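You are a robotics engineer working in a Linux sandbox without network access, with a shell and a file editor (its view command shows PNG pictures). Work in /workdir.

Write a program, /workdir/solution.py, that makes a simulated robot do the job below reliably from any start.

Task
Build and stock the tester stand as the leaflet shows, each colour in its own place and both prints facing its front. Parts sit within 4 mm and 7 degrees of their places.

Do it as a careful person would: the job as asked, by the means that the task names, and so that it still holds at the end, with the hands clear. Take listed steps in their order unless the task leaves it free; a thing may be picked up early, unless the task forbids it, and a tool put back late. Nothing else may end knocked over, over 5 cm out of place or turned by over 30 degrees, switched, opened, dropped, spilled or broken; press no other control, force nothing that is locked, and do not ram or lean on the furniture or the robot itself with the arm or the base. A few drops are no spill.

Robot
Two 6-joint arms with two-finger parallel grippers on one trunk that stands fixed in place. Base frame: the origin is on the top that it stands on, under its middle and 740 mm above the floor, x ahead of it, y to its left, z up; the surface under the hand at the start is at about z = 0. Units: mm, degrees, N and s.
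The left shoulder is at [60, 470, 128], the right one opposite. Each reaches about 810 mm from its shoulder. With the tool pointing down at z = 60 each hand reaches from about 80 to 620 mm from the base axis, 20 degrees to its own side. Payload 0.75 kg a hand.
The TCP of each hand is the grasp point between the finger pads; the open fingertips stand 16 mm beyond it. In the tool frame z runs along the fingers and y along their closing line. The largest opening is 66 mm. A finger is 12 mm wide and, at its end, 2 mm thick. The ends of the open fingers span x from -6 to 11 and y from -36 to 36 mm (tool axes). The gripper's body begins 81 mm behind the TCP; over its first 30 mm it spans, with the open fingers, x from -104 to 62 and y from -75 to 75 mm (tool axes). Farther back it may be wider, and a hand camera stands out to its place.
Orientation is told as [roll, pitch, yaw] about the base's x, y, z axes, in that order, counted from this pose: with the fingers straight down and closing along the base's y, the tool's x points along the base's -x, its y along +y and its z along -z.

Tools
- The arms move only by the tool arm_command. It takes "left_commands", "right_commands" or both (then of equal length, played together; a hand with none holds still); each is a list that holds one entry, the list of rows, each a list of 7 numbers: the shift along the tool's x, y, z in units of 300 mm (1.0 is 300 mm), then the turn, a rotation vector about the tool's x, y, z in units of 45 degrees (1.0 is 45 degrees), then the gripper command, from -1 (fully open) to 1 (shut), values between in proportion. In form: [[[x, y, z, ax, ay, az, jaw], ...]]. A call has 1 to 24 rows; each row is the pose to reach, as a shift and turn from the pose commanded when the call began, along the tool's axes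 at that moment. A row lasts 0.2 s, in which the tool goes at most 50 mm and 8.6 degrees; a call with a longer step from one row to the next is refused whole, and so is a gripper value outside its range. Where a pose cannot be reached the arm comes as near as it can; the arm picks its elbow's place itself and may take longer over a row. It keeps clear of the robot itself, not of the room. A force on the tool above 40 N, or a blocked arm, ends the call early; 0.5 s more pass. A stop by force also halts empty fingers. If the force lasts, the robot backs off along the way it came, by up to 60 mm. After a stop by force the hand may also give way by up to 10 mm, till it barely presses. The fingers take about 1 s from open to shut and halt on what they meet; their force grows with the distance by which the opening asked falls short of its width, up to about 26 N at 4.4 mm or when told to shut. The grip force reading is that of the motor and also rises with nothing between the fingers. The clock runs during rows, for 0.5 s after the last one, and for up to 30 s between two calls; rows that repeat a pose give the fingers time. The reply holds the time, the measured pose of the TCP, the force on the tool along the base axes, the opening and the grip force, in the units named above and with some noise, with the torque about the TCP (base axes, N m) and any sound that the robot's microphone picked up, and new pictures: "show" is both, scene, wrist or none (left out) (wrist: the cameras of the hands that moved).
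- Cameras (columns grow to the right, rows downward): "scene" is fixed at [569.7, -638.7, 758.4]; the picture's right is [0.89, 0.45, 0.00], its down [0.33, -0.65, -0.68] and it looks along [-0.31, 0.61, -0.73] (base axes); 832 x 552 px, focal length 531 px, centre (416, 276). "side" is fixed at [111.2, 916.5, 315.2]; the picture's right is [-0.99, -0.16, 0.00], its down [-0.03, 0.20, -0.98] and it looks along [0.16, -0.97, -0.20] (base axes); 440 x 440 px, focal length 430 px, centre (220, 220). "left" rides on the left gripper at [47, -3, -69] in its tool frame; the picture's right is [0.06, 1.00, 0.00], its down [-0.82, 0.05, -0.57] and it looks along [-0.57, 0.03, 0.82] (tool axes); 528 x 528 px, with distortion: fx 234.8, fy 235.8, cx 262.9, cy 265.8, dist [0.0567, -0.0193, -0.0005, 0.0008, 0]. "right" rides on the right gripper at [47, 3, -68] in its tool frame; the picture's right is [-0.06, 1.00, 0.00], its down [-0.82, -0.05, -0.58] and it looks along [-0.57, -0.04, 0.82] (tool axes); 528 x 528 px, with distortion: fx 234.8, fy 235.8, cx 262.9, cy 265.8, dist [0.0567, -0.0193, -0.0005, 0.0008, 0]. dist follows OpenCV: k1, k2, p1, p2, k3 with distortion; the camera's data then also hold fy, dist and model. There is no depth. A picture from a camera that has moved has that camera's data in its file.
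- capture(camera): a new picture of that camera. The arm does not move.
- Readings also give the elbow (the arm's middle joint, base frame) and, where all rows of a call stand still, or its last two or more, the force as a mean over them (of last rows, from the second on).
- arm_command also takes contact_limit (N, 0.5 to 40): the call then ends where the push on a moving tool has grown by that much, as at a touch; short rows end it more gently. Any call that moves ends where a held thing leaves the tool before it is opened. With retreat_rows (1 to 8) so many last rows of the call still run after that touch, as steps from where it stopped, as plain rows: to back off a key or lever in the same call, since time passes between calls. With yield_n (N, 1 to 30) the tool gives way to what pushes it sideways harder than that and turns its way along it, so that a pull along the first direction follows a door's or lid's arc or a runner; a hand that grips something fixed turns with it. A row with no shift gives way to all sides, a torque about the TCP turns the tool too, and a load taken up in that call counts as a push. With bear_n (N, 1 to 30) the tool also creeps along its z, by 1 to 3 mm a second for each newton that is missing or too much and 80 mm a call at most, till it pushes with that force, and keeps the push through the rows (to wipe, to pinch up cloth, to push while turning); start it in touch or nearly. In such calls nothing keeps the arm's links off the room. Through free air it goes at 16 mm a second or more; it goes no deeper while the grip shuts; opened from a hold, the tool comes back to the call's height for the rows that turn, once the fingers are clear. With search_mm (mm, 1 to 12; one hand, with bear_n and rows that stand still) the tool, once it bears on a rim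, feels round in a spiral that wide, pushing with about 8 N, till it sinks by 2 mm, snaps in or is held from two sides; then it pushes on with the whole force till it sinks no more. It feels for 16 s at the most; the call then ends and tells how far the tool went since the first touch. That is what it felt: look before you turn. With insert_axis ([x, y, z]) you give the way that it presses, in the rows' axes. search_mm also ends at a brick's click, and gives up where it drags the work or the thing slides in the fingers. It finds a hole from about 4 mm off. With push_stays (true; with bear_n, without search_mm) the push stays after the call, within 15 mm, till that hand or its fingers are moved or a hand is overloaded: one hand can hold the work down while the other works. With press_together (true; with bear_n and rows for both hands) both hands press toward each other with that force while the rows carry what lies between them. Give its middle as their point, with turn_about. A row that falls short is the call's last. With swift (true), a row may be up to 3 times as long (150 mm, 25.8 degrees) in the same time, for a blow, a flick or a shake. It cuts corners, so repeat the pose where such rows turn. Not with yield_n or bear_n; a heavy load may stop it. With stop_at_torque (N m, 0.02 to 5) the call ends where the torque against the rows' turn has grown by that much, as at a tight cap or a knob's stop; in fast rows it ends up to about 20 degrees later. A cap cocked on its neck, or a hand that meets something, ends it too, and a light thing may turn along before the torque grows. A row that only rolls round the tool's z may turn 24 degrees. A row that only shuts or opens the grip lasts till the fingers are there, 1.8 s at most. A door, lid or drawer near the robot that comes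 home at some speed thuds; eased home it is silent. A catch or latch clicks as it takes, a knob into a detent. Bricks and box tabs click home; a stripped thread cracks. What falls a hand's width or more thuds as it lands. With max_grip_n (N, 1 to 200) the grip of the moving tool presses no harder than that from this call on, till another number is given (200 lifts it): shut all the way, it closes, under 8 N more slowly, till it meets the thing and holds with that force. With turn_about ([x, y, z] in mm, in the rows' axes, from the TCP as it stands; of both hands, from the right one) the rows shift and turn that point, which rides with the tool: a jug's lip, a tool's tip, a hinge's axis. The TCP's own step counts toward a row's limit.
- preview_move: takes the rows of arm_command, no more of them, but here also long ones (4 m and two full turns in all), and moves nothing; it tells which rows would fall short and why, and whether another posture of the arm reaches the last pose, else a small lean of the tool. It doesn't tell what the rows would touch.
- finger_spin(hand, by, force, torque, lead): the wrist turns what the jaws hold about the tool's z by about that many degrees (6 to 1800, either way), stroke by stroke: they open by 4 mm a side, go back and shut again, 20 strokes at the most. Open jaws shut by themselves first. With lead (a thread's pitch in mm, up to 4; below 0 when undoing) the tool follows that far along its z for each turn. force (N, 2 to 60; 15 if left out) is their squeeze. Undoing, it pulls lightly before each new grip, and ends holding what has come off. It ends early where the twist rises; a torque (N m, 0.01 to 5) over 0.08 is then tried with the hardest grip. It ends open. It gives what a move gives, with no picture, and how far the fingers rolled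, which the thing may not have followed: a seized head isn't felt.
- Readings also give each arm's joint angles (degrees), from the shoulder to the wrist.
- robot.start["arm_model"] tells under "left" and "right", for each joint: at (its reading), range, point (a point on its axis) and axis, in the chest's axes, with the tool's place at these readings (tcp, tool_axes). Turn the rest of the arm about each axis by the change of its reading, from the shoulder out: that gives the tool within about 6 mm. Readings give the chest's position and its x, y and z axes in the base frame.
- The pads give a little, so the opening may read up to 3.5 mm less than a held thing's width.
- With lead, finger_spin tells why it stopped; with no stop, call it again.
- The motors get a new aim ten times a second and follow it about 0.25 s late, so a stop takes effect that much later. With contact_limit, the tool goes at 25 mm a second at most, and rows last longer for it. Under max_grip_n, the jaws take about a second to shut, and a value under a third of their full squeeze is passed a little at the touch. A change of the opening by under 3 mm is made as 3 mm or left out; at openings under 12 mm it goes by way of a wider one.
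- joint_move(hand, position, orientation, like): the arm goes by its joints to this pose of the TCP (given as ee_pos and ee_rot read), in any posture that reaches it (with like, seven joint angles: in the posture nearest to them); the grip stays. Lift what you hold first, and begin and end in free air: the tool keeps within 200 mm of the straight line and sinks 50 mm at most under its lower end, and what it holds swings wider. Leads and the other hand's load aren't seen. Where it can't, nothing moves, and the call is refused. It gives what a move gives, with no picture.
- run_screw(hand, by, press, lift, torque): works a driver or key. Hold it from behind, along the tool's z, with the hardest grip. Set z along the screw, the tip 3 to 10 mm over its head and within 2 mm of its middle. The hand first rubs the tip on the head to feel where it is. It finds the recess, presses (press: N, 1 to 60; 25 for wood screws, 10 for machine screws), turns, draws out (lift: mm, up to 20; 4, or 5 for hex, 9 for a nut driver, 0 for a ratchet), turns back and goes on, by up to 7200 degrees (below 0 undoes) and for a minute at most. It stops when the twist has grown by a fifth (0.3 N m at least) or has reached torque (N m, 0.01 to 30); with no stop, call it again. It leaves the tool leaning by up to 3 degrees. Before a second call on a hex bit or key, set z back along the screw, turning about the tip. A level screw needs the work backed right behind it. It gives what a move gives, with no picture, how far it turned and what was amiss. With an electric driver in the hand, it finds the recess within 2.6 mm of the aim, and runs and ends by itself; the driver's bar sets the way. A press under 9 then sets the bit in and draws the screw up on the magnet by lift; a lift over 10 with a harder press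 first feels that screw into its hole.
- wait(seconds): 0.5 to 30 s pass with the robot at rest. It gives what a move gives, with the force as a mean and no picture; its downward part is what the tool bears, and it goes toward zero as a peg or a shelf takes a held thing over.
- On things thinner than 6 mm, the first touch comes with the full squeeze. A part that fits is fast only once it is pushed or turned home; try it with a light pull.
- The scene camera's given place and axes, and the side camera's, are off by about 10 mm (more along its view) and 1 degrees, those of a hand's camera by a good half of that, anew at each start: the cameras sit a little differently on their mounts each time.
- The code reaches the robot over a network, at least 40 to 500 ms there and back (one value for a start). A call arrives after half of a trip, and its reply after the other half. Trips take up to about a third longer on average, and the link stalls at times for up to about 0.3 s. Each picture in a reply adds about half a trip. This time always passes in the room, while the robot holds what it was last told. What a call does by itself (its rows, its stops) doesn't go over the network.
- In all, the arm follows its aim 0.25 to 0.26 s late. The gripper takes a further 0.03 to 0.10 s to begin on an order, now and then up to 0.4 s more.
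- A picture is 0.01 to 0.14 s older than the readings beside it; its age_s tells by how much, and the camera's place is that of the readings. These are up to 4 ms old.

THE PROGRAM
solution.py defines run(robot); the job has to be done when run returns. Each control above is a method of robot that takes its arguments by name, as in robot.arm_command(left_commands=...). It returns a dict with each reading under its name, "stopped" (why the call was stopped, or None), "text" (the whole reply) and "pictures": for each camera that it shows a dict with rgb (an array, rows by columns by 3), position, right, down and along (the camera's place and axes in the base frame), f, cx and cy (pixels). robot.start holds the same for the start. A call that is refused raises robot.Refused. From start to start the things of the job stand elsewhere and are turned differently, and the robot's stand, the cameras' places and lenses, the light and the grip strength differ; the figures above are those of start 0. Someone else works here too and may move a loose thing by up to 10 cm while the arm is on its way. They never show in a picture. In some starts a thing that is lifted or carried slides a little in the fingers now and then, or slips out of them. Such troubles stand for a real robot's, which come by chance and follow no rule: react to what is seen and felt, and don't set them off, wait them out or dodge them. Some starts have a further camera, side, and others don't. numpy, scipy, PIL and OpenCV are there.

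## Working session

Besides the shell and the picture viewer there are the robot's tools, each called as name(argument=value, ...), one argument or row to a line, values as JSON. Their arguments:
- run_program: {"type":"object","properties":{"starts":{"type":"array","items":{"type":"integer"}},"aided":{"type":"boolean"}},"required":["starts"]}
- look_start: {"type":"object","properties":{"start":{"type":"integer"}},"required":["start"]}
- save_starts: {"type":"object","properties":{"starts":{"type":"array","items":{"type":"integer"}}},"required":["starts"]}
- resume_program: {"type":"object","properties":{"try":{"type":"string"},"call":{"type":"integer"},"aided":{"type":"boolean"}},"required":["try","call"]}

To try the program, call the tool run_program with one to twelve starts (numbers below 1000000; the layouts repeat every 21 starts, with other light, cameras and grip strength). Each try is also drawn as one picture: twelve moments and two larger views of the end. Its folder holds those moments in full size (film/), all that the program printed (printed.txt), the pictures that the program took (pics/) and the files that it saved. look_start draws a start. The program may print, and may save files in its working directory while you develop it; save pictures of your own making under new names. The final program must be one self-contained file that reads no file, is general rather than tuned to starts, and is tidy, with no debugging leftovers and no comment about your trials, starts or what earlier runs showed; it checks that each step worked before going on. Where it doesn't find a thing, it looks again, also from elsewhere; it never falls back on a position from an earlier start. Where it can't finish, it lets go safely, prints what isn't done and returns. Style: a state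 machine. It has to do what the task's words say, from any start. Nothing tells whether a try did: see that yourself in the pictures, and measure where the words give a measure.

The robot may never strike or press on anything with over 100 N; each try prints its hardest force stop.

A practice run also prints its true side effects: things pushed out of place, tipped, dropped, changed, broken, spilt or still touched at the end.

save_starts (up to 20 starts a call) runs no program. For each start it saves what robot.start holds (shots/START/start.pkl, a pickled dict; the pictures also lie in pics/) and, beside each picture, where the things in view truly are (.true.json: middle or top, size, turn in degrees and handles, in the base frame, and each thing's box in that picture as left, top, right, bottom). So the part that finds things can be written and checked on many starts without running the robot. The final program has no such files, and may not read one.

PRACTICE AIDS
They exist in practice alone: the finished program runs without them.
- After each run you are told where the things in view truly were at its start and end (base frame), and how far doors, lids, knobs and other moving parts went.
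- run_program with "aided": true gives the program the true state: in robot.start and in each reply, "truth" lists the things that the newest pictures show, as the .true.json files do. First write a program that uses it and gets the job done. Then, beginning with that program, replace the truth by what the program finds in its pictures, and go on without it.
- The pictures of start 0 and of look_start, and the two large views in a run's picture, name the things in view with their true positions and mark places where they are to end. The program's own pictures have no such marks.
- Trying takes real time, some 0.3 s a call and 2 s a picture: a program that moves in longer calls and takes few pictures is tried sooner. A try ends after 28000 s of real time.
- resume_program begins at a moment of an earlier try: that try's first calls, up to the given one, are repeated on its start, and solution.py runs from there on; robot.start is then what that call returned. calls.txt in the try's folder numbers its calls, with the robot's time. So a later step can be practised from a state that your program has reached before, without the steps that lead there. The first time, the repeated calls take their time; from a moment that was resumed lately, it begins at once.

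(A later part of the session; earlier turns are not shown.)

View /workdir/v/a.png

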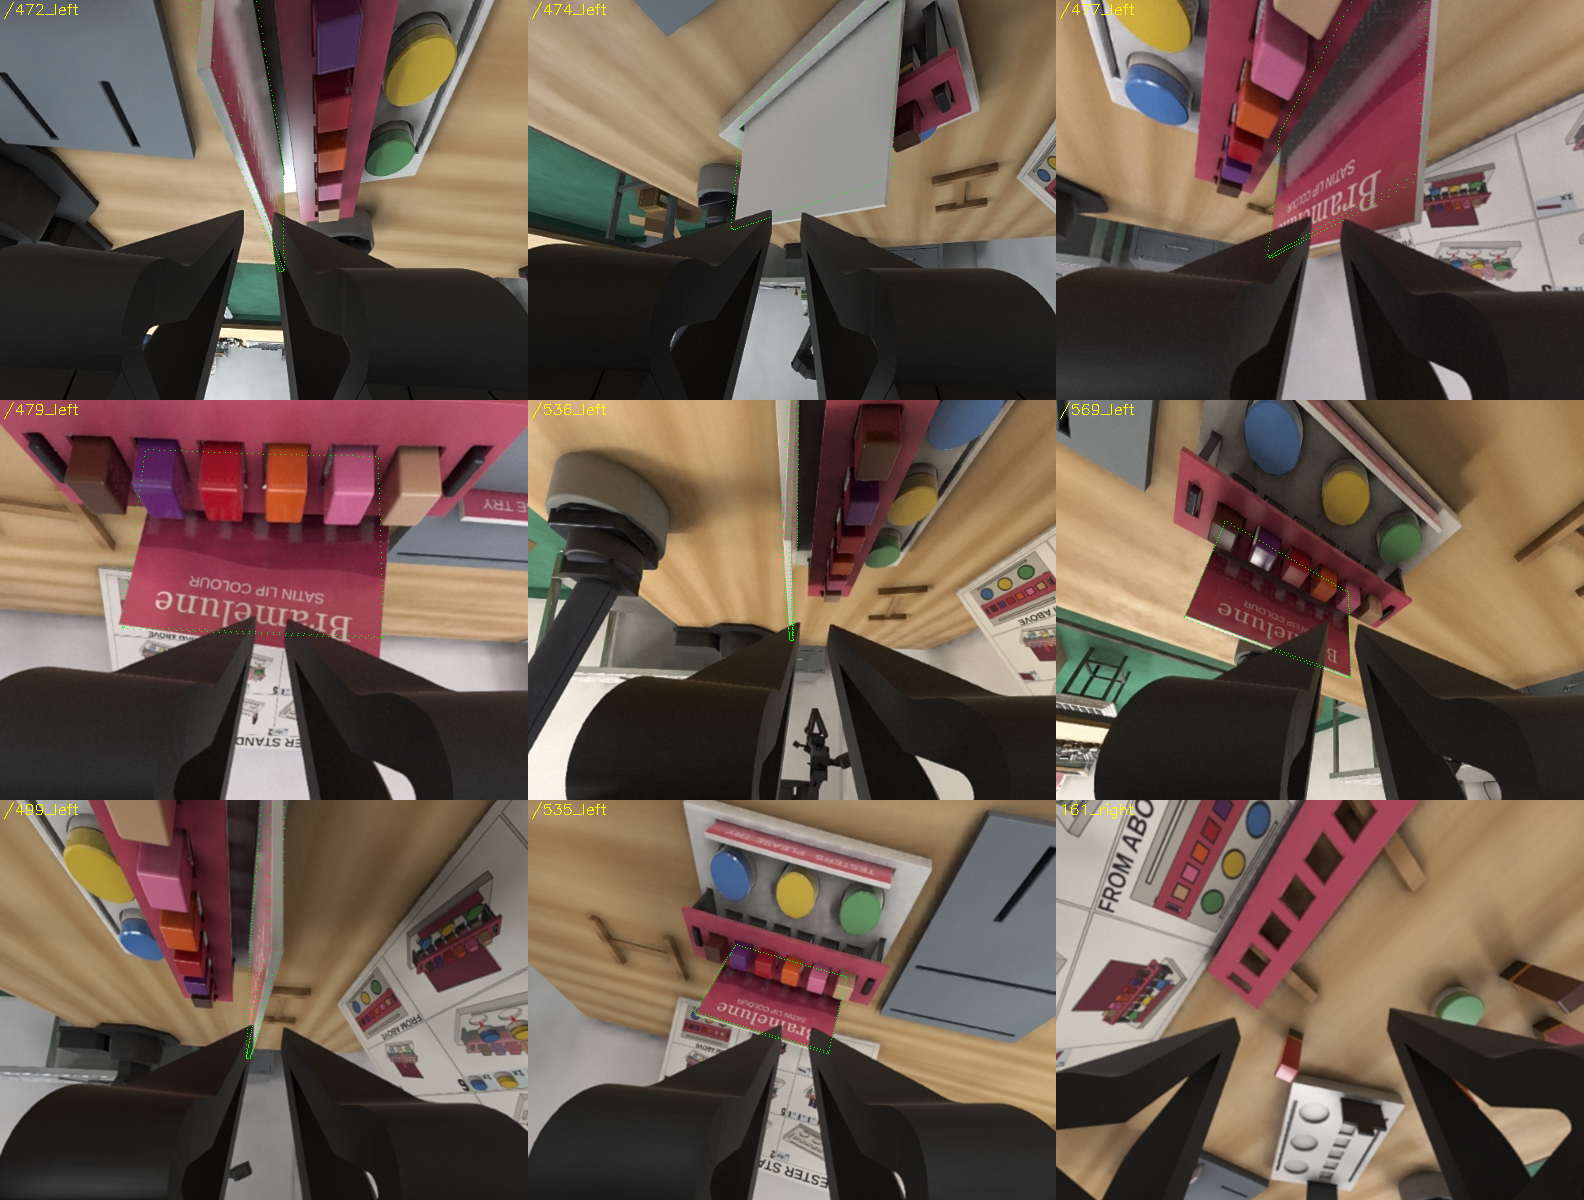

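```bash
cd /workdir && wc -l dev/src/* && cat dev/build.sh && cat dev/src/10_geometry* dev/src/20_chain* dev/src/30_arm*
```

```text
   159 dev/src/10_geometry.py
    77 dev/src/20_chain.py
   195 dev/src/30_arm.py
   246 dev/src/40_view.py
   122 dev/src/45_room.py
   232 dev/src/50_parts.py
   101 dev/src/60_find.py
   193 dev/src/65_survey.py
   172 dev/src/70_cell.py
   153 dev/src/80_transfer.py
   372 dev/src/90_job.py
  2022 total
#!/bin/bash
# build.sh [extra files]: dev build with recorder;  build.sh final: the real thing
cd /workdir
if [ "$1" = final ]; then cat dev/src/*.py > solution.py; else cat dev/src/*.py "$@" dev/rec.py > solution.py; fi
python3 -m py_compile solution.py && wc -l solution.py
import enum
import functools
import itertools

import cv2
import numpy as np
from scipy.optimize import least_squares, linear_sum_assignment
from scipy.spatial.transform import Rotation

DEG = np.pi / 180
UP = np.array([0.0, 0.0, 1.0])
TOOL_DOWN = np.diag([-1.0, 1.0, -1.0])


class Setback(Exception):
    """A step did not work out; the state machine decides how to go on."""


# ---------------------------------------------------------------- geometry

def pose(rotation=None, position=(0, 0, 0)):
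    result = np.eye(4)
    if rotation is not None:
        result[:3, :3] = rotation
    result[:3, 3] = position
    return result


def shift(x=0.0, y=0.0, z=0.0):
    return pose(None, (x, y, z))


def turn(x=0.0, y=0.0, z=0.0):
    """The pose of a rotation vector in degrees."""
    return twist(np.array([0, 0, 0, x * DEG, y * DEG, z * DEG]))


def twist(vector):
    return pose(cv2.Rodrigues(np.array(vector[3:], float))[0], vector[:3])


def untwist(poses):
    return np.concatenate([poses[..., :3, 3], Rotation.from_matrix(poses[..., :3, :3]).as_rotvec()], -1)


def planar(x, y, yaw=0.0, z=0.0):
    return shift(x, y, z) @ turn(z=yaw)


def yaw_of(place):
    return np.arctan2(place[1, 0] - place[0, 1], place[0, 0] + place[1, 1]) / DEG


def levelled(place, z=0.0):
    return planar(place[0, 3], place[1, 3], yaw_of(place), z)


def inv(poses):
    return np.linalg.inv(poses)


def apply(place, points):
    return np.asarray(points, float) @ place[:3, :3].T + place[:3, 3]


def norm(vectors):
    return np.linalg.norm(vectors, axis=-1)


def cross_matrix(v):
    return np.array([[0, -v[2], v[1]], [v[2], 0, -v[0]], [-v[1], v[0], 0]])


def adjoint(place):
    """Carries a small twist from the frame of `place` to its parent frame."""
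    result = np.kron(np.eye(2), place[:3, :3])
    result[:3, 3:] = cross_matrix(place[:3, 3]) @ place[:3, :3]
    return result


def spread(mm, degrees):
    """A diagonal pose covariance."""
    return np.diag(np.r_[np.broadcast_to(mm, 3), np.broadcast_to(degrees, 3) * DEG] ** 2)


def moved(covariance, place):
    return adjoint(place) @ covariance @ adjoint(place).T


def axis_turns(axis, angles):
    i, j = (axis + 1) % 3, (axis + 2) % 3
    result = np.zeros(np.shape(angles) + (3, 3))
    result[..., axis, axis] = 1
    result[..., i, i] = result[..., j, j] = np.cos(angles)
    result[..., j, i] = np.sin(angles)
    result[..., i, j] = -np.sin(angles)
    return result


def ground_grid(x_range, y_range, z, cell):
    x, y = np.meshgrid(np.arange(*x_range, cell), np.arange(*y_range, cell))
    return np.stack([x, y, np.full(x.shape, float(z))], -1)


class Solid:
    """A box, or an upright cylinder, given by its centre pose and half sizes."""

    def __init__(self, place, half, is_round=False):
        self.place, self.half, self.is_round = place, np.array(half, float), is_round

    def at(self, place):
        return Solid(place @ self.place, self.half, self.is_round)

    def local(self, points):
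        return (points - self.place[:3, 3]) @ self.place[:3, :3]

    def distance(self, points):
        local = self.local(points)
        if self.is_round:
            excess = np.stack([norm(local[..., :2]) - self.half[0], abs(local[..., 2]) - self.half[2]], -1)
        else:
            excess = abs(local) - self.half
        return norm(np.maximum(excess, 0)) + np.minimum(excess.max(-1), 0)

    def hides(self, eye, points, grow=0.0):
        """Which of the points the solid hides from the eye."""
        start = self.local(eye)
        way = self.local(points) - start
        way = np.where(abs(way) < 1e-9, 1e-9, way)
        a, b = (-self.half - grow - start) / way, (self.half + grow - start) / way
        enter, leave = np.minimum(a, b).max(-1), np.maximum(a, b).min(-1)
        return (enter < leave) & (enter < 1) & (leave > 0)

    def surface(self, step):
        """Points all over the solid's surface."""
        axes = [np.linspace(-h, h, int(np.ceil(2 * h / step)) + 1) for h in self.half]
        points = np.stack(np.meshgrid(*axes), -1).reshape(-1, 3)
        points = points[np.isclose(abs(points), self.half).any(1)]
        if self.is_round:
            points[:, :2] *= np.minimum(1, self.half[0] / (norm(points[:, :2]) + 1e-9))[:, None]
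        return apply(self.place, points)


def in_sight(eye, points, occluders):
    """Which of the points none of the solids hides from the eye."""
    result = np.ones(len(points), bool)
    sights = (points - eye) / norm(points - eye)[:, None]
    for solid in occluders:
        way = solid.place[:3, 3] - eye
        slack = way @ way - (norm(solid.half) + 4) ** 2
        behind = result & (sights @ way > np.sqrt(slack)) if slack > 0 else result.copy()
        if behind.any():
            result[behind] = ~solid.hides(eye, points[behind], 2.0)
    return result


def block(width, depth, bottom, top, x=0.0, y=0.0, is_round=False):
    return Solid(shift(x, y, (bottom + top) / 2), (width / 2, depth / 2, (top - bottom) / 2), is_round)


# ---------------------------------------------------------------- kinematics

class Chain:
    """An arm with a waist, two pitching joints and a spherical wrist. Angles are in radians."""

    JOINTS = [0, 1, 3, 4, 5, 6]
    WRIST_TO_TOOL = np.array([[0.0, 0, 1], [0, 1, 0], [-1, 0, 0]])

    def __init__(self, model, chest):
        points = np.array(model["point"])[self.JOINTS] + chest
        side = np.sign(model["axis"][0][2])
        self.signs = np.array([side, 1, 1, side, 1, side])
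        self.limits = np.sort(np.array(model["range"])[self.JOINTS] * self.signs[:, None] * DEG)
        at = self.angles(model["at"])
        self.shoulder = points[1]
        self.upper = (axis_turns(2, at[0]) @ axis_turns(1, at[1])).T @ (points[2] - points[1]) * [1, 0, 1]
        self.forearm = norm(points[4] - points[2])
        self.hand = norm(np.array(model["tcp"]) + chest - points[4])
        self.reach = norm(self.upper) + self.forearm

    def angles(self, reading):
        return np.array(reading)[self.JOINTS] * self.signs * DEG

    def frames(self, q):
        """The joints' axes, a point on each, and the tool's pose."""
        q = np.asarray(q)
        waist = axis_turns(2, q[..., 0])
        forearm = waist @ axis_turns(1, q[..., 1] + q[..., 2] - np.pi / 2)
        rolled = forearm @ axis_turns(0, q[..., 3])
        hand = rolled @ axis_turns(1, q[..., 4])
        elbow = self.shoulder + waist @ axis_turns(1, q[..., 1]) @ self.upper
        wrist = elbow + forearm[..., 0] * self.forearm
        tool = np.tile(np.eye(4), q.shape[:-1] + (1, 1))
        tool[..., :3, :3] = hand @ axis_turns(0, q[..., 5]) @ self.WRIST_TO_TOOL
        tool[..., :3, 3] = wrist + hand[..., 0] * self.hand
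        axes = np.stack([waist[..., 2], waist[..., 1], waist[..., 1], forearm[..., 0], rolled[..., 1], hand[..., 0]], -2)
        shoulder = np.broadcast_to(self.shoulder, elbow.shape)
        return axes, np.stack([shoulder, shoulder, elbow, wrist, wrist, wrist], -2), tool

    def forward(self, q):
        return self.frames(q)[2]

    def jacobian(self, q, point):
        """How a point that rides with the tool moves, and how the tool turns, with each joint."""
        axes, origins, _ = self.frames(q)
        return np.vstack([np.cross(axes, point - origins).T, axes.T])

    def load(self, q):
        """The torque of the arm's own weight at each joint, in relative units."""
        axes, origins, tool = self.frames(q)
        elbow, wrist = origins[..., 2, :], origins[..., 4, :]
        masses = ((0.3, (self.shoulder + elbow) / 2, 2), (0.3, (elbow + wrist) / 2, 3),
                  (0.4, (wrist + tool[..., :3, 3]) / 2, 5))
        return sum(mass * (np.arange(6) < joints) * (axes * np.cross(centre[..., None, :] - origins, -UP)).sum(-1)
                   for mass, centre, joints in masses) / 300

    def inverse(self, tool):
        """The elbow-up joint angles for tool poses; the arm is stretched toward a pose out of reach."""
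        way = tool[..., :3, 3] - tool[..., :3, 2] * self.hand - self.shoulder
        upper, lean = norm(self.upper), np.arctan2(self.upper[0], self.upper[2])
        distance = np.clip(norm(way), 20, self.reach - 1e-6)
        waist = np.arctan2(way[..., 1], way[..., 0])
        inner = np.arccos(np.clip((upper ** 2 + distance ** 2 - self.forearm ** 2) / (2 * upper * distance), -1, 1))
        shoulder = np.arctan2(norm(way[..., :2]), way[..., 2]) - inner - lean
        elbow = np.arccos((distance ** 2 - upper ** 2 - self.forearm ** 2) / (2 * upper * self.forearm)) + lean
        forearm = axis_turns(2, waist) @ axis_turns(1, shoulder + elbow - np.pi / 2)
        rest = np.swapaxes(forearm, -1, -2) @ tool[..., :3, :3] @ self.WRIST_TO_TOOL.T
        return np.stack([waist, shoulder, elbow, np.arctan2(rest[..., 1, 0], -rest[..., 2, 0]),
                         np.arccos(np.clip(rest[..., 0, 0], -1, 1)), np.arctan2(rest[..., 0, 1], rest[..., 0, 2])], -1)

    def workable(self, q):
        """Whether the angles keep clear of the joints' ends and of the singular postures."""
        low = np.maximum(self.limits[:, 0] + 6 * DEG, np.array([-150, -90, 23, -110, 14, -180]) * DEG)
        high = np.minimum(self.limits[:, 1] - 6 * DEG, np.array([150, 90, 165, 110, 180, 180]) * DEG)
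        return ((q > low) & (q < high)).all(-1)


# ---------------------------------------------------------------- one arm

class Arm:
    """Moves one soft arm. Poses are true ones: the calibration stands between them and the readings."""

    OPEN = 66.0
    # By how much an aim has to lead each joint: against its load, and against its friction, which grows with the load.
    SAG = np.array([0, -1.0, -0.8, 0, 0, 0]) * DEG
    FRICTION = np.array([0.10, 0.16, 0.33, 0.20, 0.17, 0.12]) * DEG
    LOAD_FRICTION = np.array([0, 0.5, 0, 0, 0, 0]) * DEG
    # The calibration: joint offsets, joint sag under load, the camera's mount and the arm's stand.
    CALIBRATION_SPREAD = np.r_[np.array([1.5, 2, 2, 3, 3, 3]) * DEG, np.full(4, DEG),
                               0.4, 0.3, 0.6, np.full(3, 0.4 * DEG), 2.0, 2.0, 2.0, np.full(2, 0.3 * DEG)]

    def __init__(self, robot, name):
        self.robot, self.name = robot, name
        start = robot.start
        self.chain = Chain(start["arm_model"][name], np.round(start["chest position"]))
        self.calibration = np.zeros(len(self.CALIBRATION_SPREAD))
        self.rough_mount = inv(self._read_pose(start)) @ camera_pose(start["pictures"][name])
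        self.read(start)
        self.aim = self.q.copy()
        self.bias = np.zeros(6)
        self.opening = self.OPEN
        self.held = self.grip = None

    def _read_pose(self, reply):
        rotation = Rotation.from_euler("xyz", reply[self.name + "_ee_rot"], degrees=True).as_matrix()
        return pose(rotation @ TOOL_DOWN, reply[self.name + "_ee_pos"])

    def read(self, reply):
        """Takes over a reply's readings; the joint angles are refined with the finer tool pose."""
        q = self.chain.angles(reply[self.name + "_joint angles"])
        tool, told = self.chain.forward(q), self._read_pose(reply)
        error = np.r_[told[:3, 3] - tool[:3, 3], untwist(told @ inv(tool))[3:]]
        weights = 1 / np.array([0.15] * 3 + [0.04 * DEG] * 3)
        system = np.vstack([self.chain.jacobian(q, tool[:3, 3]) * weights[:, None], np.eye(6) / (0.04 * DEG)])
        self.q = q + np.linalg.lstsq(system, np.r_[error * weights, np.zeros(6)], rcond=None)[0]
        self.reply = reply
        self.gap = reply[self.name + "_finger_gap"]
        self.force = np.array(reply[self.name + "_contact_force"])

    def joint_errors(self, q, calibration=None):
        calibration = self.calibration if calibration is None else calibration
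        return calibration[:6] + np.r_[0, calibration[6:10], 0] * self.chain.load(q)

    def mount(self, calibration=None):
        calibration = self.calibration if calibration is None else calibration
        return twist(calibration[10:16]) @ self.rough_mount

    def stand(self, calibration=None):
        calibration = self.calibration if calibration is None else calibration
        return shift(*self.chain.shoulder) @ twist(np.r_[calibration[16:], 0]) @ shift(*-self.chain.shoulder)

    def tool(self, q=None, calibration=None):
        q = self.q if q is None else q
        return self.stand(calibration) @ self.chain.forward(q + self.joint_errors(q, calibration))

    def joints(self, tool):
        """The readings at which the tool truly has these poses."""
        true = self.chain.inverse(inv(self.stand()) @ tool)
        return true - self.joint_errors(true - self.joint_errors(true))

    def reaches(self, tool):
        true = self.chain.inverse(inv(self.stand()) @ tool)
        return self.chain.workable(true) & self.chain.workable(true - self.joint_errors(true))

    def friction(self, q):
        return self.FRICTION + self.LOAD_FRICTION * abs(self.chain.load(q))

    def aim_for(self, q, heading=0.0):
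        """The aims under which the joints come to rest at these readings when they arrive with this heading."""
        return q + self.bias + self.SAG * self.chain.load(q) + heading * self.friction(q)

    def holds(self):
        return self.held is not None and self.gap > 0.8 * self.held.kind.width - 2

    def held_place(self):
        return self.tool() @ inv(self.grip)

    def play(self, aims, **options):
        """Sends one row for each set of joint aims."""
        jaw = float(np.clip(1 - 2 * self.opening / self.OPEN, -1, 1))
        for first in range(0, len(aims), 24):
            part = np.array(aims[first:first + 24])
            steps = untwist(inv(self.chain.forward(self.aim)) @ self.chain.forward(part))
            rows = [(step / np.repeat([300, 45 * DEG], 3)).tolist() + [jaw] for step in steps]
            self.read(self.robot.arm_command(**{self.name + "_commands": [rows]}, **options))
            self.aim = part[-1]
            if self.reply["stopped"]:
                self.aim = self.q.copy()
                raise Setback("the %s arm was stopped: %s" % (self.name, self.reply["stopped"]))
        if self.held is not None and not self.holds():
            raise Setback("the %s has left the fingers" % self.held.name)

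    def take_control(self):
        """Tells the arm its present pose outright, so that the aims of later rows are known exactly."""
        tool = self.chain.forward(self.q)
        orientation = Rotation.from_matrix(tool[:3, :3] @ TOOL_DOWN).as_euler("xyz", degrees=True)
        self.aim = self.q.copy()
        self.read(self.robot.joint_move(hand=self.name, position=tool[:3, 3].tolist(), orientation=orientation.tolist()))

    def _rows_between(self, start, end, speed):
        """Joint aims from start to end, no farther apart than a row allows."""
        poses = self.chain.forward(np.linspace(start, end, 9))
        steps = untwist(inv(poses[:-1]) @ poses[1:])
        count = 8 * max(norm(steps[:, :3]).max() / speed, norm(steps[:, 3:]).max() / (7.5 * DEG))
        return list(np.linspace(start, end, int(count) + 2)[1:])

    def _ease_to(self, aim, rows=4):
        self.play(list(np.linspace(self.aim, aim, max(rows, len(self._rows_between(self.aim, aim, 10))) + 1)[1:]) + [aim] * 2)

    def _learn_bias(self, heading):
        self.bias += 0.3 * abs(heading) * np.clip(self.aim - self.aim_for(self.q, heading), -0.3 * DEG, 0.3 * DEG)

    def follow(self, path, speed=35.0, rest=3, is_free=True):
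        """Runs through joint waypoints, leading each joint by its friction."""
        aims, last, heading = [self.aim], self.q, np.zeros(6)
        for waypoint in path:
            is_moving = abs(waypoint - last) > 0.05 * DEG
            heading = np.where(is_moving, np.sign(waypoint - last), heading)
            aims += self._rows_between(aims[-1], self.aim_for(waypoint, heading), speed)
            last = waypoint
        before = self.q
        self.play(aims[1:] + aims[-1:] * rest)
        if is_free:
            self._learn_bias(heading * ((self.q - before) * heading > 0.4 * DEG))

    def glide(self, goal, step=7.0, **options):
        """Takes the tool along the straight line to this pose."""
        start = self.tool()
        way = untwist(inv(start) @ goal)
        shares = np.linspace(0, 1, int(max(norm(way[:3]) / step, norm(way[3:]) / (3 * DEG))) + 2)[1:]
        self.follow(self.joints(np.array([start @ twist(share * way) for share in shares])), **options)

    def error(self, goal, point):
        """How far a point of the tool frame, and the tool's turn, are from the goal."""
        tool = self.tool()
        return np.r_[apply(goal, point) - apply(tool, point), untwist(goal @ inv(tool))[3:]]

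    def settle(self, goal, point, across, height, angle, rounds):
        """Nudges the joints till the point and the tool's turn are within the tolerances of the goal."""
        for done in range(rounds):
            tolerance = np.array([across, across, height] + [angle * DEG] * 3) * (1 + 0.6 * done / rounds)
            error = self.error(goal, point) / tolerance
            if max(norm(error[:2]), abs(error[2]), norm(error[3:])) < 1:
                return
            system = self.chain.jacobian(self.q + self.joint_errors(self.q), apply(self.tool(), point))
            friction, lead = self.friction(self.q), self.aim - self.aim_for(self.q)
            step = sparse_step(system / tolerance[:, None], error, friction)
            pushing = np.sign(step) * np.maximum(friction, lead * np.sign(step))
            resting = np.clip(lead, -0.6 * friction, 0.6 * friction)
            before = self.q
            self._ease_to(self.aim_for(self.q) + np.where(step == 0, resting, step + pushing))
            self._learn_bias(np.sign(step) * ((self.q - before) * np.sign(step) > 0.12 * DEG))

    def relax(self):
        """Stops pushing against whatever the hand touches."""
        self._ease_to(self.aim_for(self.q), 2)

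    def raised_by_shoulder(self, q, point, height):
        """The joint readings after the shoulder alone has raised a point of the tool frame."""
        return q + np.eye(6)[1] * height / self.chain.jacobian(q, apply(self.chain.forward(q), point))[2, 1]

    def lower_by_shoulder(self, point, depth):
        """Lowers a point of the tool frame while friction holds all other joints still, which keeps it on a sure arc."""
        resting = np.clip((self.aim - self.aim_for(self.q)) / self.friction(self.q), -0.3, 0.3)
        resting[1] = 1
        self._ease_to(self.aim_for(self.raised_by_shoulder(self.q, point, -depth), resting), 5)

    def set_opening(self, opening, rows=5):
        self.opening = opening
        self.play([self.aim] * rows)

    def look(self):
        """Lets the arm come to rest and takes a picture with its camera."""
        self.play([self.aim] * 3, show="wrist")
        return View(self.reply["pictures"][self.name], self)


def sparse_step(system, error, effort):
    """The joint step that best removes the error while it moves as few sticky joints as it can."""
    best, least = None, np.inf
    for chosen in itertools.product((False, True), repeat=6):
        chosen = np.array(chosen)
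        if chosen.any():
            step = np.zeros(6)
            step[chosen] = np.linalg.lstsq(system[:, chosen], error, rcond=None)[0]
            scatter = (system[:, chosen] * (0.2 * effort[chosen] + 0.02 * DEG)) ** 2
            cost = ((system @ step - error) ** 2).sum() + 0.3 * scatter.sum()
            if cost < least:
                best, least = step, cost
    return best
```

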